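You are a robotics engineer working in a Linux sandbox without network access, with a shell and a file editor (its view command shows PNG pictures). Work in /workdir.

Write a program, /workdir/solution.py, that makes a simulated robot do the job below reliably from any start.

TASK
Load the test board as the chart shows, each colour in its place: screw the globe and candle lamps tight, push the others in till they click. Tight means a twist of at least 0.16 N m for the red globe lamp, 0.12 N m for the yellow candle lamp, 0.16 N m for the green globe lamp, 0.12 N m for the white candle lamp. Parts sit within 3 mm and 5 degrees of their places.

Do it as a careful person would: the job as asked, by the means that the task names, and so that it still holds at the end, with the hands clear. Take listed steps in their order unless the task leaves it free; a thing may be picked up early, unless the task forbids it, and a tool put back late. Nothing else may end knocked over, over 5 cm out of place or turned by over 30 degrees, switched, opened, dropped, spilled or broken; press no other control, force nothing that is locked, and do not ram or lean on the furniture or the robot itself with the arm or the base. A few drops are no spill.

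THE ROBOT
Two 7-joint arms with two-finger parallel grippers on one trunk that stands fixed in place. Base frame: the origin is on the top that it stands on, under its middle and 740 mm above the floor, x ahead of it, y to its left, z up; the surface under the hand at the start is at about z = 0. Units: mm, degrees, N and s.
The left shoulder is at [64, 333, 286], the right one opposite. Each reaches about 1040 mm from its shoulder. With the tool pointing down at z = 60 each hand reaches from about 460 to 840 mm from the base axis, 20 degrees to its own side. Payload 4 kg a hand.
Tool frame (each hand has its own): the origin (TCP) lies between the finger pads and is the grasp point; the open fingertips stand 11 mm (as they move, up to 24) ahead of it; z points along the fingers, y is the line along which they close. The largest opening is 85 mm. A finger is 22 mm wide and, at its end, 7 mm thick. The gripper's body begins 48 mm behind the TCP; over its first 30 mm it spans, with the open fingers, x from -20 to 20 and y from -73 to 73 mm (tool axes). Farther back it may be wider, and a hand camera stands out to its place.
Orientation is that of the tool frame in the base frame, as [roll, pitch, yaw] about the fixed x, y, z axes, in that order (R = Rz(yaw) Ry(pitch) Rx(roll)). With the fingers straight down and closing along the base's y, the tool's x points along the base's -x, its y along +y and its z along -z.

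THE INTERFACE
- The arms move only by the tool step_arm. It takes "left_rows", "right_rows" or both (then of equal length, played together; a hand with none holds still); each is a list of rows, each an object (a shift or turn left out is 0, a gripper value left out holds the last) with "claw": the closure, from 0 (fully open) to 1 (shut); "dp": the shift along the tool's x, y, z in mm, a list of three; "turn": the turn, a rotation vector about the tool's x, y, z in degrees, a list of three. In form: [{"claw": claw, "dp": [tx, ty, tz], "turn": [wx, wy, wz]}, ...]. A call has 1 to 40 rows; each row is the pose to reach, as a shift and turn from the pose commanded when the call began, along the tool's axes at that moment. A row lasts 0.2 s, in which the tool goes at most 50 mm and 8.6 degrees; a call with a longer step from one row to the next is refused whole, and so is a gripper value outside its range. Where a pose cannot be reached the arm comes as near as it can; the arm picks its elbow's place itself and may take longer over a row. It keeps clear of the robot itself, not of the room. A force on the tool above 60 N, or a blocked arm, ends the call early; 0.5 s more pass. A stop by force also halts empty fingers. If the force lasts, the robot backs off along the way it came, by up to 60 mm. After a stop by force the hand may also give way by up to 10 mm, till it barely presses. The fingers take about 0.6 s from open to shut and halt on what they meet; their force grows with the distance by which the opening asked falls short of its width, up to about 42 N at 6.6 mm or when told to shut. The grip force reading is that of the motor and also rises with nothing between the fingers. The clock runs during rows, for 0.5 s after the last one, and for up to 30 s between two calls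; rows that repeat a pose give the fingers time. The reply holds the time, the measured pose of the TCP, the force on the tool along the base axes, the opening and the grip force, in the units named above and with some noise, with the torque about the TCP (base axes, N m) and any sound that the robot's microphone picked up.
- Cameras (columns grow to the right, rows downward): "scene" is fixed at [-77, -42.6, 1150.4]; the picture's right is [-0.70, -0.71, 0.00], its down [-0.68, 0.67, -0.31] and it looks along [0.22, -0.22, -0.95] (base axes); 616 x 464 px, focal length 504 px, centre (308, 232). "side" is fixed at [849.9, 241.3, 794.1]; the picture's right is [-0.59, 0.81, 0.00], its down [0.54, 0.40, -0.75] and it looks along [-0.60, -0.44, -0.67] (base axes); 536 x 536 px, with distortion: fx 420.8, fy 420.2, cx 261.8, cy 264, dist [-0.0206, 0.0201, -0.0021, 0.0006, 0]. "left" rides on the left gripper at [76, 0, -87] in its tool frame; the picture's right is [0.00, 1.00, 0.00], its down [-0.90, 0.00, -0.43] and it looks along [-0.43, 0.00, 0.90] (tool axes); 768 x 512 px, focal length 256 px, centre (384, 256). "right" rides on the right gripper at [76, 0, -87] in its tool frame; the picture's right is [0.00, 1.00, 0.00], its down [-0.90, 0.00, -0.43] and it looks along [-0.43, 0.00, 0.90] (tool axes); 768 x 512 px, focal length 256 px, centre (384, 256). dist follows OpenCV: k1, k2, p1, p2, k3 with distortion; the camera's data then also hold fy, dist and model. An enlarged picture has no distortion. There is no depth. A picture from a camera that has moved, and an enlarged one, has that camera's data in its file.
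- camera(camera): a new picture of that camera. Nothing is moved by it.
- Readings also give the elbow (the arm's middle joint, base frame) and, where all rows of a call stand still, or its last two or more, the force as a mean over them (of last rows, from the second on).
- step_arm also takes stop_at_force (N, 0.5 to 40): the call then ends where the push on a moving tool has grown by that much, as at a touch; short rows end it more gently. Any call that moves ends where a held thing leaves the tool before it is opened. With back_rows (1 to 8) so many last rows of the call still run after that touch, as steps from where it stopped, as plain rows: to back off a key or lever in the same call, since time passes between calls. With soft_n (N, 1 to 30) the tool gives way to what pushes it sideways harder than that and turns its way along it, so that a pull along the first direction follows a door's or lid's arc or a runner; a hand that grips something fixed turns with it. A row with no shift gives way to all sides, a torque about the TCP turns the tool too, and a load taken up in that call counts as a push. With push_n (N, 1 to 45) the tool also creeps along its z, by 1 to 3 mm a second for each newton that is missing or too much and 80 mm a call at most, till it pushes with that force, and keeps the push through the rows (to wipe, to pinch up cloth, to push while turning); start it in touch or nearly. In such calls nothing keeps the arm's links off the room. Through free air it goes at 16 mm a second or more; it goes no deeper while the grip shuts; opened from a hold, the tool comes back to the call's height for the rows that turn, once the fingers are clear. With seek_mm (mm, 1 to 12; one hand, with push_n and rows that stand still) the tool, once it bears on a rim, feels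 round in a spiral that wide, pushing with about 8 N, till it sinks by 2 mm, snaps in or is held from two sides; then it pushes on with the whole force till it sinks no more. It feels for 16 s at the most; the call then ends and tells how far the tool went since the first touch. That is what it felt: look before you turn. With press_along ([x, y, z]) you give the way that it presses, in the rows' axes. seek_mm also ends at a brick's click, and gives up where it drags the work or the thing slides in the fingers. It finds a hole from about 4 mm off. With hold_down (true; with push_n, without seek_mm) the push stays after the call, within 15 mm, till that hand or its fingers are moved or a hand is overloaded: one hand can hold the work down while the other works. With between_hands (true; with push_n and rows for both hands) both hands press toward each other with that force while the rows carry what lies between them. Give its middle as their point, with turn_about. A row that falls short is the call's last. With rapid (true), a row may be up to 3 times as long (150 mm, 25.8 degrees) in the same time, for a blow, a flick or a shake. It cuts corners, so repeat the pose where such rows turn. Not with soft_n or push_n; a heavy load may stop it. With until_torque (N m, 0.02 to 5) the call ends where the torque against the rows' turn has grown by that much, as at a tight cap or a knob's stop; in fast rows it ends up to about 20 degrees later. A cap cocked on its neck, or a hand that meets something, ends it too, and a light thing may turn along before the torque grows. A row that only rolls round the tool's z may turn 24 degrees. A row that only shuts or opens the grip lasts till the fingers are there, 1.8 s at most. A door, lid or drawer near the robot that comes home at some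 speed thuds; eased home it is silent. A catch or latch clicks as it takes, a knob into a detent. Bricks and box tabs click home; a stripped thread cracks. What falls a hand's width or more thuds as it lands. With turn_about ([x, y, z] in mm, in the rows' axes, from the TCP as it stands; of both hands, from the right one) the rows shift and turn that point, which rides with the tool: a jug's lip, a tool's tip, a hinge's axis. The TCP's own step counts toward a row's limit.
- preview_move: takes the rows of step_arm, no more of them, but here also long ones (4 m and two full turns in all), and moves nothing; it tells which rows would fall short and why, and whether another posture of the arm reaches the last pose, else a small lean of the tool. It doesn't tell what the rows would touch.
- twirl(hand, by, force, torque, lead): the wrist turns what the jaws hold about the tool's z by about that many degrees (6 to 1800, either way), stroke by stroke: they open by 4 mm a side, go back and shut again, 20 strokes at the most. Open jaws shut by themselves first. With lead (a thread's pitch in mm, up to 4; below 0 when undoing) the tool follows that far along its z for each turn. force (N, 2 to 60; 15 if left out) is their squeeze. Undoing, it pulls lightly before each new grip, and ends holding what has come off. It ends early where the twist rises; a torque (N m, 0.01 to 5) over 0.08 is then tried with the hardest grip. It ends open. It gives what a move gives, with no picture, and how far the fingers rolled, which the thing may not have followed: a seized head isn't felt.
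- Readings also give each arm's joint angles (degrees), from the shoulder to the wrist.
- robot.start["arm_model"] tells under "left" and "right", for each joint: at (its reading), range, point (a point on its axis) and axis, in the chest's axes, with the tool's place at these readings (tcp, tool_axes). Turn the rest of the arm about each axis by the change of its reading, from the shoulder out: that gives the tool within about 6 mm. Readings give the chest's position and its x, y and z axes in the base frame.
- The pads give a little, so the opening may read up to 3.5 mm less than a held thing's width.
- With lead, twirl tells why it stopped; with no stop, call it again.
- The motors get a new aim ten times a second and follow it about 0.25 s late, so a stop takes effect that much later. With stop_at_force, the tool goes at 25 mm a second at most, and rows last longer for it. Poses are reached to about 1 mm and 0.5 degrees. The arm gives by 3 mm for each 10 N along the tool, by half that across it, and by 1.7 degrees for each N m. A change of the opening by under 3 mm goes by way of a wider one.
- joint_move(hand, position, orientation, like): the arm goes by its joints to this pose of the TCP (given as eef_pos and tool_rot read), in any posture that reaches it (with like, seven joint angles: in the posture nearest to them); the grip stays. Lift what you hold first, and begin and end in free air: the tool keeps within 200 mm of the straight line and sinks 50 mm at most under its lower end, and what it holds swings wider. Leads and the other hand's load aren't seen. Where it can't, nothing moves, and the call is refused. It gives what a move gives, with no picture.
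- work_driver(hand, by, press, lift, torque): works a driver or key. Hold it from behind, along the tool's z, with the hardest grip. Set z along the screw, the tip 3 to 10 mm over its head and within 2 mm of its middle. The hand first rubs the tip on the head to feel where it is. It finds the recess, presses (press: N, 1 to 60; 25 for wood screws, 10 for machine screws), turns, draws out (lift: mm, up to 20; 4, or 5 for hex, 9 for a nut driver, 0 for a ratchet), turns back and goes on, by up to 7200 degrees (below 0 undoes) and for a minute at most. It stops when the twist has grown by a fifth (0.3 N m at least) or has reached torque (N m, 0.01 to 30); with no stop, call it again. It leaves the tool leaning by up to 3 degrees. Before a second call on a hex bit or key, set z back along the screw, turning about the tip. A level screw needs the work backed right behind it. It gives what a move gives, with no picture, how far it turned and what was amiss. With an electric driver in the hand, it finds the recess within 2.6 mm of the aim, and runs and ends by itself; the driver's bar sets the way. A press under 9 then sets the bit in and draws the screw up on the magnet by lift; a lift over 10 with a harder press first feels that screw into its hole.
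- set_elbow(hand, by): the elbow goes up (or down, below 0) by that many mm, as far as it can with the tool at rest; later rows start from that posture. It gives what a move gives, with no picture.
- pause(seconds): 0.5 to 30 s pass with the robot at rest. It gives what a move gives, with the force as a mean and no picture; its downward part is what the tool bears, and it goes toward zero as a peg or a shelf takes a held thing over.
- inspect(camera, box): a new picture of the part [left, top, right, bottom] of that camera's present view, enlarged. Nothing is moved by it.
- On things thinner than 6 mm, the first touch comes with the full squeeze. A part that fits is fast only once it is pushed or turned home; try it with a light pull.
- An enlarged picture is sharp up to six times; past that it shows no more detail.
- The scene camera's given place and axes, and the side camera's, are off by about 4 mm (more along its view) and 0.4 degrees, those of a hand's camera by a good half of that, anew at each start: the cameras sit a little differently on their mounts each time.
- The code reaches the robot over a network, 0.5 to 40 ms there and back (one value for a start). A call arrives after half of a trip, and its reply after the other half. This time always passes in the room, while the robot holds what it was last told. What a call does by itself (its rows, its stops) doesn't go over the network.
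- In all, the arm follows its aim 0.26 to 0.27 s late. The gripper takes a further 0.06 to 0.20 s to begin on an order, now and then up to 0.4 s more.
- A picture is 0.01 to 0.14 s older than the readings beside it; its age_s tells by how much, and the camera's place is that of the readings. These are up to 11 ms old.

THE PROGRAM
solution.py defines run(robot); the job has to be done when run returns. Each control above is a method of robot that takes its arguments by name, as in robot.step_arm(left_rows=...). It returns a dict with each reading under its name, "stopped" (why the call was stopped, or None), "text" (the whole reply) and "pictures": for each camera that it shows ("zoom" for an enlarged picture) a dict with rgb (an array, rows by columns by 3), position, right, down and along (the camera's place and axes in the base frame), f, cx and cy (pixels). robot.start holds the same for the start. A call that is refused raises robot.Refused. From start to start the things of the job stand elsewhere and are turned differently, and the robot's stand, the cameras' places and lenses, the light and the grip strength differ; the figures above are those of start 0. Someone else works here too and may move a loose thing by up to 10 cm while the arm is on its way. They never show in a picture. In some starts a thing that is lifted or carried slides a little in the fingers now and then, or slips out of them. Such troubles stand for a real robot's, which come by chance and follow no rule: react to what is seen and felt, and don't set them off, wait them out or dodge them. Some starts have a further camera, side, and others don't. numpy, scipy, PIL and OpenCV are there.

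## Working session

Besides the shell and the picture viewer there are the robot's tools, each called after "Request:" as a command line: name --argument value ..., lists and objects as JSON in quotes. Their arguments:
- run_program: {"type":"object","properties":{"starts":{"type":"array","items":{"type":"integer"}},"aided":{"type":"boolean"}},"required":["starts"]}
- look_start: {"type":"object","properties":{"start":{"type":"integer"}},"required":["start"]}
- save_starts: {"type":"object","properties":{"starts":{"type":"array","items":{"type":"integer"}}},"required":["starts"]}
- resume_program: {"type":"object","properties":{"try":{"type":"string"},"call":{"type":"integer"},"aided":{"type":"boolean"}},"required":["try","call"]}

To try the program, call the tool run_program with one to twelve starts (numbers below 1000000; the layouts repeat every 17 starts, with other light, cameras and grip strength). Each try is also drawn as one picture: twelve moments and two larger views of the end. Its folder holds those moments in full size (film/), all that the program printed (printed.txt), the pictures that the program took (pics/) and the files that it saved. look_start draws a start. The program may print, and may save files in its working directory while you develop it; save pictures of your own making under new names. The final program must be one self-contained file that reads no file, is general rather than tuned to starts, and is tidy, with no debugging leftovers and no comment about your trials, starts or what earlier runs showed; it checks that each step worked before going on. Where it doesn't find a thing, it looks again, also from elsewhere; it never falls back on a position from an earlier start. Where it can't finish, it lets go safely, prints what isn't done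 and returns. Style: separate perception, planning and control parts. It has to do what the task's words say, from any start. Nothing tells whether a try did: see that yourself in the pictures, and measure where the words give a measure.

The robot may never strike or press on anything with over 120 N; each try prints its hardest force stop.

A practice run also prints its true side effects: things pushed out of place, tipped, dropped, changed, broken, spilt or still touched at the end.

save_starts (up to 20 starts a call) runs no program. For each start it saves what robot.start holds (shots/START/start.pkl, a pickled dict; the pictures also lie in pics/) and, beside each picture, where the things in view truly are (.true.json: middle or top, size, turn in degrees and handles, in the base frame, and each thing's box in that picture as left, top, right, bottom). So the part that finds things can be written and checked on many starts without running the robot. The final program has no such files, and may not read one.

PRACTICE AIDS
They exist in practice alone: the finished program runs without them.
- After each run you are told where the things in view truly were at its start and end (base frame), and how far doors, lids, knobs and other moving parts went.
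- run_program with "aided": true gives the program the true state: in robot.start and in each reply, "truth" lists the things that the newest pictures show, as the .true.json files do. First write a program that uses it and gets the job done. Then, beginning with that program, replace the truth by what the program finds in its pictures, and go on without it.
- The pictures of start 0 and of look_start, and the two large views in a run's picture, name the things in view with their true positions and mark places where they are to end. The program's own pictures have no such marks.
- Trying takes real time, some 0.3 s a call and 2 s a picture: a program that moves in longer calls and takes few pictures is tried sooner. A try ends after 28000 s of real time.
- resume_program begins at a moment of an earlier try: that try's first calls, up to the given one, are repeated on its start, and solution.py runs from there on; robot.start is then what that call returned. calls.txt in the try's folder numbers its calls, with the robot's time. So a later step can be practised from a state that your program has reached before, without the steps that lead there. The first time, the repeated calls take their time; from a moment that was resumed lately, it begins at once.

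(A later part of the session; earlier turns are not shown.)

```bash
cd /workdir; cat > tools_ls.py <<'E'
import json,pickle,glob,numpy as np
for s in range(17):
    d=pickle.load(open(f'shots/{s}/start.pkl','rb'))
    print('==',s,list(d['pictures']),d['left_eef_pos'],d['left_tool_rot'],d['right_eef_pos'],d['right_tool_rot'],d['chest position'], d['pictures']['scene']['position'], d['pictures']['scene']['f'],d['pictures']['left']['f'],d['pictures']['left']['rgb'].shape)
    for t in json.load(open(f'shots/{s}/pics/000_scene.true.json'))['things']:
        print('   ',t['name'],t['centre'],t['size'],t['yaw'],t['tilt'],t['foot_top_z'],{k:v for k,v in t.items() if k not in('name','centre','size','yaw','tilt','foot_top_z','box')})
E
python3 tools_ls.py
```

```text
== 0 ['scene', 'right', 'left', 'side'] [371.4, -59.6, 258.2] [-180.0, 0.0, 180.0] [390.8, -490.5, 312.1] [179.9, 0.0, -180.0] [0.2, 0.1, 285.9] [ -77.   -42.6 1150.4] 504.2 256.0 (512, 768, 3)
    blue spot lamp [404.0, -424.0, 24.0] [50.0, 50.0, 47.0] -48.0 0 [0.0, 47.0] {}
    orange spot lamp [152.0, 67.0, 24.0] [50.0, 50.0, 47.0] 104.0 0 [0.0, 47.0] {}
    pink capsule lamp [112.0, -631.0, 29.0] [17.0, 17.0, 58.0] 102.0 0 [0.0, 58.0] {}
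    purple capsule lamp [213.0, 154.0, 29.0] [17.0, 17.0, 58.0] 55.0 0 [0.0, 58.0] {}
    red globe lamp [322.0, -505.0, 50.0] [49.0, 49.0, 88.0] -112.0 0 [6.0, 94.0] {}
    yellow candle lamp [145.0, -47.0, 47.0] [35.0, 35.0, 94.0] 106.0 0 [0.0, 94.0] {}
    green globe lamp [398.0, 207.0, 44.0] [49.0, 49.0, 88.0] -127.0 0 [0.0, 88.0] {}
    white candle lamp [416.0, -313.0, 47.0] [35.0, 35.0, 94.0] -49.0 0 [0.0, 94.0] {}
    black tube lamp [427.0, 80.0, 51.0] [32.0, 18.0, 101.0] -82.0 0 [0.0, 101.0] {}
    teal tube lamp [486.0, -653.0, 51.0] [32.0, 18.0, 101.0] 72.0 0 [0.0, 101.0] {}
    loading chart [564.0, -150.0, 133.0] [420.0, 193.0, 265.0] -88.0 0 [0.0, 265.0] {}
    lamp carrier [310.0, 65.0, 13.0] [184.0, 132.0, 26.0] -90.0 0 [0.0, 26.0] {}
    lamp carrier [331.0, -593.0, 13.0] [184.0, 132.0, 26.0] -86.0 0 [0.0, 26.0] {}
    parts crate [620.0, -710.0, 45.0] [260.0, 170.0, 90.0] -92.0 0 [0.0, 90.0] {}
== 1 ['scene', 'right', 'left', 'side'] [369.1, -72.3, 351.2] [180.0, 0.0, -180.0] [404.3, -422.5, 292.5] [-180.0, 0.0, 180.0] [0.0, 0.2, 285.9] [-3.7200e+01 -4.0000e-01  1.1607e+03] 367.4 256.0 (512, 768, 3)
    blue spot lamp [359.0, -641.0, 24.0] [50.0, 50.0, 47.0] 173.0 0 [0.0, 47.0] {}
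    orange spot lamp [378.0, -65.0, 24.0] [50.0, 50.0, 47.0] -115.0 0 [0.0, 47.0] {}
    pink capsule lamp [294.0, -343.0, 27.0] [17.0, 17.0, 58.0] -108.0 56 [2.0, 51.0] {}
    purple capsule lamp [120.0, 17.0, 29.0] [17.0, 17.0, 58.0] 95.0 0 [0.0, 58.0] {}
    red globe lamp [415.0, -315.0, 44.0] [49.0, 49.0, 88.0] 7.0 0 [0.0, 88.0] {}
    yellow candle lamp [532.0, 244.0, 47.0] [35.0, 35.0, 94.0] 15.0 0 [0.0, 94.0] {}
    green globe lamp [85.0, 169.0, 44.0] [49.0, 49.0, 88.0] -37.0 0 [0.0, 88.0] {}
    white candle lamp [140.0, -419.0, 47.0] [35.0, 35.0, 94.0] 80.0 0 [0.0, 94.0] {}
    black tube lamp [420.0, 58.0, 51.0] [32.0, 18.0, 101.0] -20.0 0 [0.0, 101.0] {}
    teal tube lamp [407.0, -203.0, 51.0] [32.0, 18.0, 101.0] 47.0 0 [0.0, 101.0] {}
    lamp carrier [329.0, -455.0, 13.0] [184.0, 132.0, 26.0] -89.0 0 [0.0, 26.0] {}
    loading chart [573.0, -138.0, 133.0] [420.0, 193.0, 265.0] -94.0 0 [0.0, 265.0] {}
    parts crate [620.0, -610.0, 45.0] [260.0, 170.0, 90.0] -92.0 0 [0.0, 90.0] {}
    lamp carrier [310.0, 165.0, 13.0] [184.0, 132.0, 26.0] -90.0 0 [0.0, 26.0] {}
== 2 ['scene', 'right', 'left', 'side'] [375.6, -19.7, 242.6] [180.0, 0.0, -180.0] [419.6, -345.8, 307.9] [-180.0, 0.1, 179.9] [0.0, 0.1, 285.8] [ -26.6 -293.8 1059.7] 498.1 256.0 (512, 768, 3)
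    blue spot lamp [479.0, -321.0, 24.0] [50.0, 50.0, 47.0] 173.0 0 [0.0, 47.0] {}
    orange spot lamp [382.0, 23.0, 24.0] [50.0, 50.0, 47.0] -93.0 0 [0.0, 47.0] {}
    pink capsule lamp [144.0, -188.0, 29.0] [17.0, 17.0, 58.0] 77.0 0 [0.0, 58.0] {}
    purple capsule lamp [419.0, -68.0, 29.0] [17.0, 17.0, 58.0] 49.0 0 [0.0, 58.0] {}
    red globe lamp [319.0, -446.0, 50.0] [49.0, 49.0, 88.0] 96.0 0 [6.0, 94.0] {}
    yellow candle lamp [201.0, 166.0, 47.0] [35.0, 35.0, 94.0] -168.0 0 [0.0, 94.0] {}
    green globe lamp [547.0, 221.0, 44.0] [49.0, 49.0, 88.0] -16.0 0 [0.0, 88.0] {}
    white candle lamp [98.0, -417.0, 47.0] [35.0, 35.0, 94.0] 15.0 0 [0.0, 94.0] {}
    black tube lamp [83.0, 99.0, 51.0] [32.0, 18.0, 101.0] -27.0 0 [0.0, 101.0] {}
    teal tube lamp [130.0, -274.0, 51.0] [32.0, 18.0, 101.0] -73.0 0 [0.0, 101.0] {}
    loading chart [559.0, -64.0, 133.0] [420.0, 193.0, 265.0] -90.0 0 [0.0, 265.0] {}
    lamp carrier [314.0, -365.0, 13.0] [184.0, 132.0, 26.0] -90.0 0 [0.0, 26.0] {}
    parts crate [620.0, -510.0, 45.0] [260.0, 170.0, 90.0] -92.0 0 [0.0, 90.0] {}
    lamp carrier [310.0, 265.0, 13.0] [184.0, 132.0, 26.0] -90.0 0 [0.0, 26.0] {}
== 3 ['scene', 'right', 'left', 'side'] [462.9, 284.6, 316.1] [180.0, 0.0, -180.0] [442.6, -125.2, 286.4] [180.0, 0.0, -180.0] [-0.1, -0.1, 285.8] [   3.2  180.1 1146.4] 536.4 256.0 (512, 768, 3)
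    blue spot lamp [379.0, -273.0, 24.0] [50.0, 50.0, 47.0] 33.0 0 [0.0, 47.0] {}
    orange spot lamp [117.0, 431.0, 24.0] [50.0, 50.0, 47.0] -100.0 0 [0.0, 47.0] {}
    pink capsule lamp [47.0, -165.0, 29.0] [17.0, 17.0, 58.0] -159.0 0 [0.0, 58.0] {}
    purple capsule lamp [195.0, 421.0, 29.0] [17.0, 17.0, 58.0] -162.0 0 [0.0, 58.0] {}
    red globe lamp [157.0, -92.0, 44.0] [49.0, 49.0, 88.0] -92.0 0 [0.0, 88.0] {}
    yellow candle lamp [171.0, 518.0, 47.0] [35.0, 35.0, 94.0] -105.0 0 [0.0, 94.0] {}
    green globe lamp [271.0, 442.0, 22.0] [49.0, 49.0, 88.0] 148.0 84 [-16.0, 61.0] {}
    white candle lamp [142.0, -239.0, 47.0] [35.0, 35.0, 94.0] -97.0 0 [0.0, 94.0] {}
    black tube lamp [426.0, 208.0, 51.0] [32.0, 18.0, 101.0] 14.0 0 [0.0, 101.0] {}
    teal tube lamp [429.0, -115.0, 51.0] [32.0, 18.0, 101.0] 117.0 0 [0.0, 101.0] {}
    loading chart [575.0, 120.0, 133.0] [420.0, 193.0, 265.0] -94.0 0 [0.0, 265.0] {}
    lamp carrier [310.0, -115.0, 13.0] [184.0, 132.0, 26.0] -90.0 0 [0.0, 26.0] {}
    parts crate [620.0, -260.0, 45.0] [260.0, 170.0, 90.0] -92.0 0 [0.0, 90.0] {}
    lamp carrier [338.0, 541.0, 13.0] [184.0, 132.0, 26.0] -101.0 0 [0.0, 26.0] {}
== 4 ['scene', 'right', 'left', 'side'] [376.3, -1.1, 267.9] [-180.0, 0.0, 180.0] [168.6, -662.7, 313.7] [-180.0, 0.0, 180.0] [-0.1, -0.1, 285.7] [-157.3 -244.8 1476.1] 637.4 256.0 (512, 768, 3)
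    blue spot lamp [198.0, -558.0, 24.0] [50.0, 50.0, 47.0] 8.0 0 [0.0, 47.0] {}
    orange spot lamp [251.0, 63.0, 24.0] [50.0, 50.0, 47.0] 73.0 0 [0.0, 47.0] {}
    pink capsule lamp [228.0, -624.0, 29.0] [17.0, 17.0, 58.0] 109.0 0 [0.0, 58.0] {}
    purple capsule lamp [439.0, 118.0, 29.0] [17.0, 17.0, 58.0] -120.0 0 [0.0, 58.0] {}
    red globe lamp [402.0, -296.0, 44.0] [49.0, 49.0, 88.0] 64.0 0 [0.0, 88.0] {}
    yellow candle lamp [358.0, 309.0, 47.0] [35.0, 35.0, 94.0] 54.0 0 [0.0, 94.0] {}
    green globe lamp [80.0, 107.0, 44.0] [49.0, 49.0, 88.0] -18.0 0 [0.0, 88.0] {}
    white candle lamp [191.0, -461.0, 18.0] [35.0, 35.0, 94.0] -152.0 96 [-6.0, 42.0] {}
    black tube lamp [417.0, -55.0, 51.0] [32.0, 18.0, 101.0] -15.0 0 [0.0, 101.0] {}
    teal tube lamp [412.0, -405.0, 51.0] [32.0, 18.0, 101.0] -161.0 0 [0.0, 101.0] {}
    lamp carrier [310.0, 165.0, 13.0] [184.0, 132.0, 26.0] -90.0 0 [0.0, 26.0] {}
    loading chart [580.0, -208.0, 133.0] [420.0, 193.0, 265.0] -99.0 0 [0.0, 265.0] {}
    lamp carrier [310.0, -465.0, 13.0] [184.0, 132.0, 26.0] -90.0 0 [0.0, 26.0] {}
== 5 ['scene', 'right', 'left', 'side'] [376.2, 265.0, 333.4] [180.0, 0.1, 180.0] [455.3, -64.4, 271.2] [-180.0, 0.1, 179.9] [0.1, -0.2, 286.0] [-154.9  -27.8 1402.4] 637.4 256.0 (512, 768, 3)
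    blue spot lamp [464.0, -218.0, 24.0] [50.0, 50.0, 47.0] 136.0 0 [0.0, 47.0] {}
    orange spot lamp [234.0, 437.0, 30.0] [50.0, 50.0, 47.0] 0.0 0 [6.0, 53.0] {}
    pink capsule lamp [212.0, -97.0, 35.0] [17.0, 17.0, 58.0] 29.0 0 [6.0, 64.0] {}
    purple capsule lamp [386.0, 217.0, 29.0] [17.0, 17.0, 58.0] -169.0 0 [0.0, 58.0] {}
    red globe lamp [381.0, -108.0, 44.0] [49.0, 49.0, 88.0] -29.0 0 [0.0, 88.0] {}
    yellow candle lamp [189.0, 285.0, 47.0] [35.0, 35.0, 94.0] -131.0 0 [0.0, 94.0] {}
    green globe lamp [423.0, 555.0, 44.0] [49.0, 49.0, 88.0] -45.0 0 [0.0, 88.0] {}
    white candle lamp [188.0, 74.0, 47.0] [35.0, 35.0, 94.0] 35.0 0 [0.0, 94.0] {}
    black tube lamp [428.0, 284.0, 8.0] [32.0, 18.0, 101.0] -160.0 93 [-3.0, 20.0] {}
    teal tube lamp [457.0, -131.0, 51.0] [32.0, 18.0, 101.0] 81.0 0 [0.0, 101.0] {}
    loading chart [573.0, 199.0, 133.0] [420.0, 193.0, 265.0] -73.0 0 [0.0, 265.0] {}
    parts crate [620.0, -260.0, 45.0] [260.0, 170.0, 90.0] -92.0 0 [0.0, 90.0] {}
    lamp carrier [189.0, -129.0, 13.0] [184.0, 132.0, 26.0] -73.0 0 [0.0, 26.0] {}
    lamp carrier [271.0, 522.0, 13.0] [184.0, 132.0, 26.0] -71.0 0 [0.0, 26.0] {}
== 6 ['scene', 'right', 'left', 'side'] [541.9, -42.9, 346.5] [180.0, 0.0, -180.0] [511.0, -552.4, 246.7] [180.0, 0.0, -180.0] [-0.1, -0.1, 285.6] [   3.4 -259.2 1149.2] 537.0 256.0 (512, 768, 3)
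    blue spot lamp [190.0, -592.0, 24.0] [50.0, 50.0, 47.0] -109.0 0 [0.0, 47.0] {}
    orange spot lamp [498.0, 79.0, 24.0] [50.0, 50.0, 47.0] -74.0 0 [0.0, 47.0] {}
    pink capsule lamp [480.0, -622.0, 29.0] [17.0, 17.0, 58.0] 27.0 0 [0.0, 58.0] {}
    purple capsule lamp [179.0, -69.0, 29.0] [17.0, 17.0, 58.0] 110.0 0 [0.0, 58.0] {}
    red globe lamp [388.0, -204.0, 44.0] [49.0, 49.0, 88.0] 38.0 0 [0.0, 88.0] {}
    yellow candle lamp [399.0, 229.0, 47.0] [35.0, 35.0, 94.0] 11.0 0 [0.0, 94.0] {}
    green globe lamp [138.0, 93.0, 44.0] [49.0, 49.0, 88.0] -164.0 0 [0.0, 88.0] {}
    white candle lamp [297.0, -735.0, 47.0] [35.0, 35.0, 94.0] -171.0 0 [0.0, 94.0] {}
    black tube lamp [84.0, 24.0, 51.0] [32.0, 18.0, 101.0] 130.0 0 [0.0, 101.0] {}
    teal tube lamp [412.0, -274.0, 51.0] [32.0, 18.0, 101.0] 12.0 0 [0.0, 101.0] {}
    parts crate [620.0, -710.0, 45.0] [260.0, 170.0, 90.0] -92.0 0 [0.0, 90.0] {}
    lamp carrier [310.0, -565.0, 13.0] [184.0, 132.0, 26.0] -90.0 0 [0.0, 26.0] {}
    loading chart [573.0, -244.0, 133.0] [420.0, 193.0, 265.0] -86.0 0 [0.0, 265.0] {}
    lamp carrier [310.0, 65.0, 13.0] [184.0, 132.0, 26.0] -90.0 0 [0.0, 26.0] {}
== 7 ['scene', 'right', 'left', 'side'] [367.7, 79.9, 343.4] [-180.0, 0.0, 180.0] [439.5, -319.8, 262.8] [-180.0, 0.0, 179.9] [-0.2, -0.0, 285.8] [ 131.1 -113.3 1120.1] 432.2 256.0 (512, 768, 3)
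    blue spot lamp [169.0, -330.0, 24.0] [50.0, 50.0, 47.0] 44.0 0 [0.0, 47.0] {}
    orange spot lamp [288.0, 451.0, 30.0] [50.0, 50.0, 47.0] -158.0 0 [6.0, 53.0] {}
    pink capsule lamp [221.0, -223.0, 29.0] [17.0, 17.0, 58.0] 41.0 0 [0.0, 58.0] {}
    purple capsule lamp [408.0, 165.0, 29.0] [17.0, 17.0, 58.0] 20.0 0 [0.0, 58.0] {}
    red globe lamp [129.0, -216.0, 44.0] [49.0, 49.0, 88.0] -45.0 0 [0.0, 88.0] {}
    yellow candle lamp [469.0, 436.0, 47.0] [35.0, 35.0, 94.0] -135.0 0 [0.0, 94.0] {}
    green globe lamp [101.0, 167.0, 44.0] [49.0, 49.0, 88.0] 76.0 0 [0.0, 88.0] {}
    white candle lamp [440.0, -318.0, 47.0] [35.0, 35.0, 94.0] -109.0 0 [0.0, 94.0] {}
    black tube lamp [264.0, 294.0, 57.0] [32.0, 18.0, 101.0] 146.0 0 [6.0, 107.0] {}
    teal tube lamp [365.0, -353.0, 57.0] [32.0, 18.0, 101.0] 47.0 0 [6.0, 107.0] {}
    lamp carrier [310.0, -265.0, 13.0] [184.0, 132.0, 26.0] -90.0 0 [0.0, 26.0] {}
    parts crate [620.0, -410.0, 45.0] [260.0, 170.0, 90.0] -92.0 0 [0.0, 90.0] {}
    loading chart [544.0, -46.0, 133.0] [420.0, 193.0, 265.0] -88.0 0 [0.0, 265.0] {}
    lamp carrier [310.0, 365.0, 13.0] [184.0, 132.0, 26.0] -90.0 0 [0.0, 26.0] {}
== 8 ['scene', 'right', 'left', 'side'] [498.0, 589.0, 252.4] [180.0, 0.0, 180.0] [371.8, 58.4, 294.4] [179.9, 0.0, 179.9] [-0.1, -0.0, 285.8] [ 366.8   63.3 1519.1] 568.4 256.0 (512, 768, 3)
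    blue spot lamp [156.0, -110.0, 24.0] [50.0, 50.0, 47.0] -33.0 0 [0.0, 47.0] {}
    pink capsule lamp [437.0, -235.0, 29.0] [17.0, 17.0, 58.0] 158.0 0 [0.0, 58.0] {}
    purple capsule lamp [513.0, 641.0, 29.0] [17.0, 17.0, 58.0] -92.0 0 [0.0, 58.0] {}
    red globe lamp [416.0, -20.0, 50.0] [49.0, 49.0, 88.0] 100.0 0 [6.0, 94.0] {}
    yellow candle lamp [322.0, 484.0, 53.0] [35.0, 35.0, 94.0] -63.0 0 [6.0, 100.0] {}
    green globe lamp [408.0, 388.0, 44.0] [49.0, 49.0, 88.0] -169.0 0 [0.0, 88.0] {}
    white candle lamp [170.0, 45.0, 47.0] [35.0, 35.0, 94.0] -123.0 0 [0.0, 94.0] {}
    black tube lamp [83.0, 611.0, 51.0] [32.0, 18.0, 101.0] -44.0 0 [0.0, 101.0] {}
    teal tube lamp [215.0, -221.0, 51.0] [32.0, 18.0, 101.0] 141.0 0 [0.0, 101.0] {}
    lamp carrier [338.0, 558.0, 13.0] [184.0, 132.0, 26.0] -92.0 0 [0.0, 26.0] {}
    lamp carrier [350.0, -61.0, 13.0] [184.0, 132.0, 26.0] -93.0 0 [0.0, 26.0] {}
    loading chart [573.0, 247.0, 133.0] [420.0, 193.0, 265.0] -92.0 0 [0.0, 265.0] {}
    parts crate [620.0, -210.0, 45.0] [260.0, 170.0, 90.0] -92.0 0 [0.0, 90.0] {}
== 9 ['scene', 'right', 'left', 'side'] [458.6, 34.2, 246.5] [180.0, 0.0, -180.0] [450.9, -397.9, 263.5] [180.0, 0.0, 180.0] [0.1, 0.1, 285.9] [ -46.     6.4 1071.3] 553.9 256.0 (512, 768, 3)
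    blue spot lamp [216.0, -360.0, 24.0] [50.0, 50.0, 47.0] 84.0 0 [0.0, 47.0] {}
    orange spot lamp [212.0, 65.0, 24.0] [50.0, 50.0, 47.0] -67.0 0 [0.0, 47.0] {}
    pink capsule lamp [556.0, -326.0, 29.0] [17.0, 17.0, 58.0] 42.0 0 [0.0, 58.0] {}
    purple capsule lamp [209.0, 315.0, 29.0] [17.0, 17.0, 58.0] -5.0 0 [0.0, 58.0] {}
    red globe lamp [337.0, -347.0, 36.0] [49.0, 49.0, 88.0] -155.0 58 [-17.0, 88.0] {}
    yellow candle lamp [506.0, 222.0, 47.0] [35.0, 35.0, 94.0] -9.0 0 [0.0, 94.0] {}
    green globe lamp [403.0, 90.0, 44.0] [49.0, 49.0, 88.0] -109.0 0 [0.0, 88.0] {}
    white candle lamp [238.0, -618.0, 47.0] [35.0, 35.0, 94.0] 104.0 0 [0.0, 94.0] {}
    black tube lamp [421.0, 289.0, 51.0] [32.0, 18.0, 101.0] 86.0 0 [0.0, 101.0] {}
    teal tube lamp [131.0, -510.0, 51.0] [32.0, 18.0, 101.0] -143.0 0 [0.0, 101.0] {}
    loading chart [552.0, -45.0, 133.0] [420.0, 193.0, 265.0] -90.0 0 [0.0, 265.0] {}
    lamp carrier [310.0, -465.0, 13.0] [184.0, 132.0, 26.0] -90.0 0 [0.0, 26.0] {}
    lamp carrier [310.0, 165.0, 13.0] [184.0, 132.0, 26.0] -90.0 0 [0.0, 26.0] {}
    parts crate [620.0, -610.0, 45.0] [260.0, 170.0, 90.0] -92.0 0 [0.0, 90.0] {}
== 10 ['scene', 'right', 'left', 'side'] [448.7, 100.7, 243.8] [180.0, 0.0, -180.0] [481.9, -252.1, 304.6] [-180.0, 0.1, 179.9] [-0.1, 0.1, 285.7] [ -36.  -307.7 1105.1] 464.1 256.0 (512, 768, 3)
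    blue spot lamp [205.0, -319.0, 30.0] [50.0, 50.0, 47.0] -64.0 0 [6.0, 53.0] {}
    orange spot lamp [179.0, 421.0, 24.0] [50.0, 50.0, 47.0] 92.0 0 [0.0, 47.0] {}
    pink capsule lamp [437.0, -404.0, 29.0] [17.0, 17.0, 58.0] -144.0 0 [0.0, 58.0] {}
    purple capsule lamp [67.0, 63.0, 29.0] [17.0, 17.0, 58.0] 164.0 0 [0.0, 58.0] {}
    red globe lamp [297.0, -179.0, 50.0] [49.0, 49.0, 88.0] 119.0 0 [6.0, 94.0] {}
    yellow candle lamp [434.0, 420.0, 47.0] [35.0, 35.0, 94.0] -112.0 0 [0.0, 94.0] {}
    green globe lamp [72.0, 220.0, 44.0] [49.0, 49.0, 88.0] -164.0 0 [0.0, 88.0] {}
    white candle lamp [161.0, -117.0, 47.0] [35.0, 35.0, 94.0] -10.0 0 [0.0, 94.0] {}
    black tube lamp [427.0, 480.0, 51.0] [32.0, 18.0, 101.0] 89.0 0 [0.0, 101.0] {}
    teal tube lamp [464.0, -221.0, 51.0] [32.0, 18.0, 101.0] 36.0 0 [0.0, 101.0] {}
    loading chart [561.0, 113.0, 133.0] [420.0, 193.0, 265.0] -80.0 0 [0.0, 265.0] {}
    parts crate [620.0, -410.0, 45.0] [260.0, 170.0, 90.0] -92.0 0 [0.0, 90.0] {}
    lamp carrier [272.0, -265.0, 13.0] [184.0, 132.0, 26.0] -98.0 0 [0.0, 26.0] {}
    lamp carrier [310.0, 365.0, 13.0] [184.0, 132.0, 26.0] -90.0 0 [0.0, 26.0] {}
== 11 ['scene', 'right', 'left', 'side'] [417.8, 471.6, 347.0] [-180.0, 0.0, 180.0] [376.3, 1.0, 262.8] [180.0, 0.0, -180.0] [0.1, -0.1, 285.8] [-116.7   50.1 1030.5] 505.8 256.0 (512, 768, 3)
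    blue spot lamp [126.0, -187.0, 24.0] [50.0, 50.0, 47.0] -1.0 0 [0.0, 47.0] {}
    orange spot lamp [309.0, 413.0, 30.0] [50.0, 50.0, 47.0] 88.0 0 [6.0, 53.0] {}
    pink capsule lamp [407.0, 123.0, 29.0] [17.0, 17.0, 58.0] -119.0 0 [0.0, 58.0] {}
    purple capsule lamp [420.0, 282.0, 29.0] [17.0, 17.0, 58.0] -11.0 0 [0.0, 58.0] {}
    red globe lamp [404.0, -153.0, 44.0] [49.0, 49.0, 88.0] 16.0 0 [0.0, 88.0] {}
    yellow candle lamp [374.0, 287.0, 47.0] [35.0, 35.0, 94.0] 169.0 0 [0.0, 94.0] {}
    green globe lamp [344.0, 537.0, 44.0] [49.0, 49.0, 88.0] -145.0 0 [0.0, 88.0] {}
    white candle lamp [180.0, 3.0, 47.0] [35.0, 35.0, 94.0] 162.0 0 [0.0, 94.0] {}
    black tube lamp [423.0, 481.0, 51.0] [32.0, 18.0, 101.0] -4.0 0 [0.0, 101.0] {}
    teal tube lamp [217.0, -155.0, 8.0] [32.0, 18.0, 101.0] -178.0 93 [-3.0, 20.0] {}
    loading chart [581.0, 77.0, 133.0] [420.0, 193.0, 265.0] -100.0 0 [0.0, 265.0] {}
    lamp carrier [310.0, -215.0, 13.0] [184.0, 132.0, 26.0] -90.0 0 [0.0, 26.0] {}
    lamp carrier [310.0, 415.0, 13.0] [184.0, 132.0, 26.0] -90.0 0 [0.0, 26.0] {}
== 12 ['scene', 'right', 'left', 'side'] [457.3, 503.4, 284.2] [-180.0, 0.0, -180.0] [374.6, 34.6, 306.7] [179.9, 0.0, 180.0] [-0.2, -0.0, 285.6] [  38.8  -70.5 1010.3] 508.3 256.0 (512, 768, 3)
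    blue spot lamp [393.0, 31.0, 24.0] [50.0, 50.0, 47.0] 173.0 0 [0.0, 47.0] {}
    orange spot lamp [242.0, 557.0, 30.0] [50.0, 50.0, 47.0] -40.0 0 [6.0, 53.0] {}
    pink capsule lamp [461.0, -88.0, 29.0] [17.0, 17.0, 58.0] -12.0 0 [0.0, 58.0] {}
    purple capsule lamp [401.0, 434.0, 29.0] [17.0, 17.0, 58.0] -55.0 0 [0.0, 58.0] {}
    red globe lamp [140.0, 175.0, 20.0] [49.0, 49.0, 88.0] 102.0 78 [-23.0, 63.0] {}
    yellow candle lamp [399.0, 350.0, 47.0] [35.0, 35.0, 94.0] 16.0 0 [0.0, 94.0] {}
    green globe lamp [428.0, 505.0, 44.0] [49.0, 49.0, 88.0] -148.0 0 [0.0, 88.0] {}
    white candle lamp [88.0, 42.0, 47.0] [35.0, 35.0, 94.0] 82.0 0 [0.0, 94.0] {}
    black tube lamp [381.0, 280.0, 51.0] [32.0, 18.0, 101.0] 61.0 0 [0.0, 101.0] {}
    teal tube lamp [154.0, 17.0, 51.0] [32.0, 18.0, 101.0] 79.0 0 [0.0, 101.0] {}
    loading chart [556.0, 192.0, 133.0] [420.0, 193.0, 265.0] -84.0 0 [0.0, 265.0] {}
    lamp carrier [268.0, 472.0, 13.0] [184.0, 132.0, 26.0] -88.0 0 [0.0, 26.0] {}
    lamp carrier [310.0, -165.0, 13.0] [184.0, 132.0, 26.0] -90.0 0 [0.0, 26.0] {}
== 13 ['scene', 'right', 'left', 'side'] [453.2, 76.1, 346.8] [-180.0, 0.0, 180.0] [478.0, -258.8, 297.2] [-180.0, 0.1, 179.9] [0.1, 0.1, 285.9] [  43.     8.2 1155.1] 312.5 256.0 (512, 768, 3)
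    blue spot lamp [182.0, -546.0, 24.0] [50.0, 50.0, 47.0] -113.0 0 [0.0, 47.0] {}
    orange spot lamp [513.0, 279.0, 24.0] [50.0, 50.0, 47.0] 78.0 0 [0.0, 47.0] {}
    pink capsule lamp [206.0, -330.0, 29.0] [17.0, 17.0, 58.0] -42.0 0 [0.0, 58.0] {}
    purple capsule lamp [362.0, 350.0, 35.0] [17.0, 17.0, 58.0] 54.0 0 [6.0, 64.0] {}
    red globe lamp [403.0, 20.0, 44.0] [49.0, 49.0, 88.0] -137.0 0 [0.0, 88.0] {}
    yellow candle lamp [156.0, 439.0, 47.0] [35.0, 35.0, 94.0] 47.0 0 [0.0, 94.0] {}
    green globe lamp [172.0, 319.0, 44.0] [49.0, 49.0, 88.0] -129.0 0 [0.0, 88.0] {}
    white candle lamp [291.0, -502.0, 47.0] [35.0, 35.0, 94.0] 12.0 0 [0.0, 94.0] {}
    black tube lamp [434.0, 345.0, 51.0] [32.0, 18.0, 101.0] -153.0 0 [0.0, 101.0] {}
    teal tube lamp [406.0, -349.0, 51.0] [32.0, 18.0, 101.0] -144.0 0 [0.0, 101.0] {}
    loading chart [594.0, -95.0, 133.0] [420.0, 193.0, 265.0] -102.0 0 [0.0, 265.0] {}
    lamp carrier [310.0, -365.0, 13.0] [184.0, 132.0, 26.0] -90.0 0 [0.0, 26.0] {}
    parts crate [620.0, -510.0, 45.0] [260.0, 170.0, 90.0] -92.0 0 [0.0, 90.0] {}
    lamp carrier [310.0, 265.0, 13.0] [184.0, 132.0, 26.0] -90.0 0 [0.0, 26.0] {}
== 14 ['scene', 'right', 'left', 'side'] [474.0, 410.2, 261.5] [180.0, 0.0, 180.0] [452.2, -82.9, 327.0] [179.9, 0.0, 180.0] [-0.1, -0.2, 285.5] [ -37.8   11.5 1153. ] 462.2 256.0 (512, 768, 3)
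    blue spot lamp [278.0, -345.0, 24.0] [50.0, 50.0, 47.0] -119.0 0 [0.0, 47.0] {}
    orange spot lamp [504.0, 399.0, 24.0] [50.0, 50.0, 47.0] -164.0 0 [0.0, 47.0] {}
    pink capsule lamp [441.0, -45.0, 29.0] [17.0, 17.0, 58.0] 44.0 0 [0.0, 58.0] {}
    purple capsule lamp [431.0, 346.0, 29.0] [17.0, 17.0, 58.0] -39.0 0 [0.0, 58.0] {}
    red globe lamp [155.0, -257.0, 44.0] [49.0, 49.0, 88.0] -45.0 0 [0.0, 88.0] {}
    yellow candle lamp [451.0, 596.0, 47.0] [35.0, 35.0, 94.0] -91.0 0 [0.0, 94.0] {}
    green globe lamp [170.0, 383.0, 44.0] [49.0, 49.0, 88.0] 134.0 0 [0.0, 88.0] {}
    white candle lamp [426.0, 76.0, 47.0] [35.0, 35.0, 94.0] 133.0 0 [0.0, 94.0] {}
    black tube lamp [341.0, 624.0, 8.0] [32.0, 18.0, 101.0] -175.0 93 [-3.0, 20.0] {}
    teal tube lamp [279.0, -194.0, 57.0] [32.0, 18.0, 101.0] -13.0 0 [6.0, 107.0] {}
    lamp carrier [310.0, 465.0, 13.0] [184.0, 132.0, 26.0] -90.0 0 [0.0, 26.0] {}
    loading chart [584.0, 89.0, 133.0] [420.0, 193.0, 265.0] -86.0 0 [0.0, 265.0] {}
    lamp carrier [280.0, -151.0, 13.0] [184.0, 132.0, 26.0] -90.0 0 [0.0, 26.0] {}
    parts crate [620.0, -310.0, 45.0] [260.0, 170.0, 90.0] -92.0 0 [0.0, 90.0] {}
== 15 ['scene', 'right', 'left', 'side'] [430.6, 161.0, 274.0] [180.0, 0.0, 180.0] [435.8, -146.8, 316.6] [179.9, 0.1, -180.0] [-0.1, 0.1, 285.8] [ -59.8  -38.7 1117.5] 488.4 256.0 (512, 768, 3)
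    blue spot lamp [320.0, -178.0, 30.0] [50.0, 50.0, 47.0] 134.0 0 [6.0, 53.0] {}
    orange spot lamp [148.0, 256.0, 24.0] [50.0, 50.0, 47.0] 104.0 0 [0.0, 47.0] {}
    pink capsule lamp [136.0, -103.0, 29.0] [17.0, 17.0, 58.0] -43.0 0 [0.0, 58.0] {}
    purple capsule lamp [204.0, 468.0, 29.0] [17.0, 17.0, 58.0] 139.0 0 [0.0, 58.0] {}
    red globe lamp [254.0, -425.0, 44.0] [49.0, 49.0, 88.0] -159.0 0 [0.0, 88.0] {}
    yellow candle lamp [438.0, 384.0, 47.0] [35.0, 35.0, 94.0] -167.0 0 [0.0, 94.0] {}
    green globe lamp [422.0, 297.0, 20.0] [49.0, 49.0, 88.0] -98.0 78 [-22.0, 62.0] {}
    white candle lamp [424.0, -335.0, 47.0] [35.0, 35.0, 94.0] 79.0 0 [0.0, 94.0] {}
    black tube lamp [313.0, 351.0, 57.0] [32.0, 18.0, 101.0] 32.0 0 [6.0, 107.0] {}
    teal tube lamp [112.0, -165.0, 51.0] [32.0, 18.0, 101.0] 126.0 0 [0.0, 101.0] {}
    loading chart [536.0, -34.0, 133.0] [420.0, 193.0, 265.0] -80.0 0 [0.0, 265.0] {}
    lamp carrier [310.0, -265.0, 13.0] [184.0, 132.0, 26.0] -90.0 0 [0.0, 26.0] {}
    lamp carrier [310.0, 365.0, 13.0] [184.0, 132.0, 26.0] -90.0 0 [0.0, 26.0] {}
    parts crate [620.0, -410.0, 45.0] [260.0, 170.0, 90.0] -92.0 0 [0.0, 90.0] {}
== 16 ['scene', 'right', 'left', 'side'] [423.7, 178.2, 257.8] [-180.0, 0.0, -180.0] [427.5, -169.4, 284.8] [180.0, 0.0, -180.0] [-0.0, 0.0, 285.9] [ -11.2   19.6 1033.8] 505.7 256.0 (512, 768, 3)
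    blue spot lamp [288.0, -355.0, 17.0] [50.0, 50.0, 47.0] -40.0 69 [-20.0, 54.0] {}
    orange spot lamp [386.0, 175.0, 24.0] [50.0, 50.0, 47.0] 104.0 0 [0.0, 47.0] {}
    pink capsule lamp [152.0, -76.0, 29.0] [17.0, 17.0, 58.0] 166.0 0 [0.0, 58.0] {}
    purple capsule lamp [145.0, 370.0, 29.0] [17.0, 17.0, 58.0] 110.0 0 [0.0, 58.0] {}
    red globe lamp [320.0, -213.0, 44.0] [49.0, 49.0, 88.0] -55.0 0 [0.0, 88.0] {}
    yellow candle lamp [115.0, 126.0, 47.0] [35.0, 35.0, 94.0] 157.0 0 [0.0, 94.0] {}
    green globe lamp [450.0, 287.0, 44.0] [49.0, 49.0, 88.0] 79.0 0 [0.0, 88.0] {}
    white candle lamp [228.0, -396.0, 47.0] [35.0, 35.0, 94.0] 15.0 0 [0.0, 94.0] {}
    black tube lamp [141.0, 271.0, 51.0] [32.0, 18.0, 101.0] -59.0 0 [0.0, 101.0] {}
    teal tube lamp [234.0, -279.0, 51.0] [32.0, 18.0, 101.0] 53.0 0 [0.0, 101.0] {}
    loading chart [585.0, -82.0, 133.0] [420.0, 193.0, 265.0] -82.0 0 [0.0, 265.0] {}
    lamp carrier [310.0, 315.0, 13.0] [184.0, 132.0, 26.0] -90.0 0 [0.0, 26.0] {}
    lamp carrier [362.0, -328.0, 13.0] [184.0, 132.0, 26.0] -94.0 0 [0.0, 26.0] {}
    parts crate [620.0, -460.0, 45.0] [260.0, 170.0, 90.0] -92.0 0 [0.0, 90.0] {}
```

```bash
cd /workdir; mkdir -p v; cat > mont.py <<'E'
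import pickle,numpy as np,cv2,sys
def ld(s): return pickle.load(open(f'shots/{s}/start.pkl','rb'))
for g in range(0,17,2):
    rows=[]
    for s in range(g,min(g+2,17)):
        d=ld(s)
        ims=[d['pictures'][c]['rgb'] for c in ('scene','left','right')]
        ims=[cv2.resize(i,(int(i.shape[1]*512/i.shape[0]),512)) for i in ims]
        r=np.hstack(ims); r=cv2.resize(r,(2200,int(512*2200/r.shape[1])))
        cv2.putText(r,str(s),(10,30),0,1,(255,255,0),2)
        rows.append(r)
    cv2.imwrite(f'v/m{g}.png',np.vstack(rows)[:,:,::-1])
E
python3 mont.py; cat shots/0/pics/000_left.true.json | head -c 3000
```

```text
{"time_s": 0.0, "things": [{"name": "blue spot lamp", "centre": [404.0, -424.0, 24.0], "size": [50.0, 50.0, 47.0], "yaw": -48.0, "tilt": 0, "foot_top_z": [0.0, 47.0], "box": [61, 211, 122, 251]}, {"name": "orange spot lamp", "centre": [152.0, 67.0, 24.0], "size": [50.0, 50.0, 47.0], "yaw": 104.0, "tilt": 0, "foot_top_z": [0.0, 47.0]}, {"name": "pink capsule lamp", "centre": [112.0, -631.0, 29.0], "size": [17.0, 17.0, 58.0], "yaw": 102.0, "tilt": 0, "foot_top_z": [0.0, 58.0]}, {"name": "purple capsule lamp", "centre": [213.0, 154.0, 29.0], "size": [17.0, 17.0, 58.0], "yaw": 55.0, "tilt": 0, "foot_top_z": [0.0, 58.0], "box": [577, 19, 635, 54]}, {"name": "red globe lamp", "centre": [322.0, -505.0, 50.0], "size": [49.0, 49.0, 88.0], "yaw": -112.0, "tilt": 0, "foot_top_z": [6.0, 94.0], "box": [0, 147, 24, 172]}, {"name": "yellow candle lamp", "centre": [145.0, -47.0, 47.0], "size": [35.0, 35.0, 94.0], "yaw": 106.0, "tilt": 0, "foot_top_z": [0.0, 94.0]}, {"name": "green globe lamp", "centre": [398.0, 207.0, 44.0], "size": [49.0, 49.0, 88.0], "yaw": -127.0, "tilt": 0, "foot_top_z": [0.0, 88.0], "box": [570, 208, 643, 252]}, {"name": "white candle lamp", "centre":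 [416.0, -313.0, 47.0], "size": [35.0, 35.0, 94.0], "yaw": -49.0, "tilt": 0, "foot_top_z": [0.0, 94.0], "box": [144, 226, 205, 261]}, {"name": "black tube lamp", "centre": [427.0, 80.0, 51.0], "size": [32.0, 18.0, 101.0], "yaw": -82.0, "tilt": 0, "foot_top_z": [0.0, 101.0], "box": [474, 231, 524, 273]}, {"name": "teal tube lamp", "centre": [486.0, -653.0, 51.0], "size": [32.0, 18.0, 101.0], "yaw": 72.0, "tilt": 0, "foot_top_z": [0.0, 101.0]}, {"name": "loading chart", "centre": [564.0, -150.0, 133.0], "size": [420.0, 193.0, 265.0], "yaw": -88.0, "tilt": 0, "foot_top_z": [0.0, 265.0], "box": [100, 259, 506, 512]}, {"name": "lamp carrier", "centre": [310.0, 65.0, 13.0], "size": [184.0, 132.0, 26.0], "yaw": -90.0, "tilt": 0, "foot_top_z": [0.0, 26.0], "box": [407, 82, 578, 201]}, {"name": "lamp carrier", "centre": [331.0, -593.0, 13.0], "size": [184.0, 132.0, 26.0], "yaw": -86.0, "tilt": 0, "foot_top_z": [0.0, 26.0], "box": [0, 114, 61, 217]}, {"name": "parts crate", "centre": [620.0, -710.0, 45.0], "size": [260.0, 170.0, 90.0], "yaw": -92.0, "tilt": 0, "foot_top_z": [0.0, 90.0], "box": [0, 304, 101, 423]}]}
```

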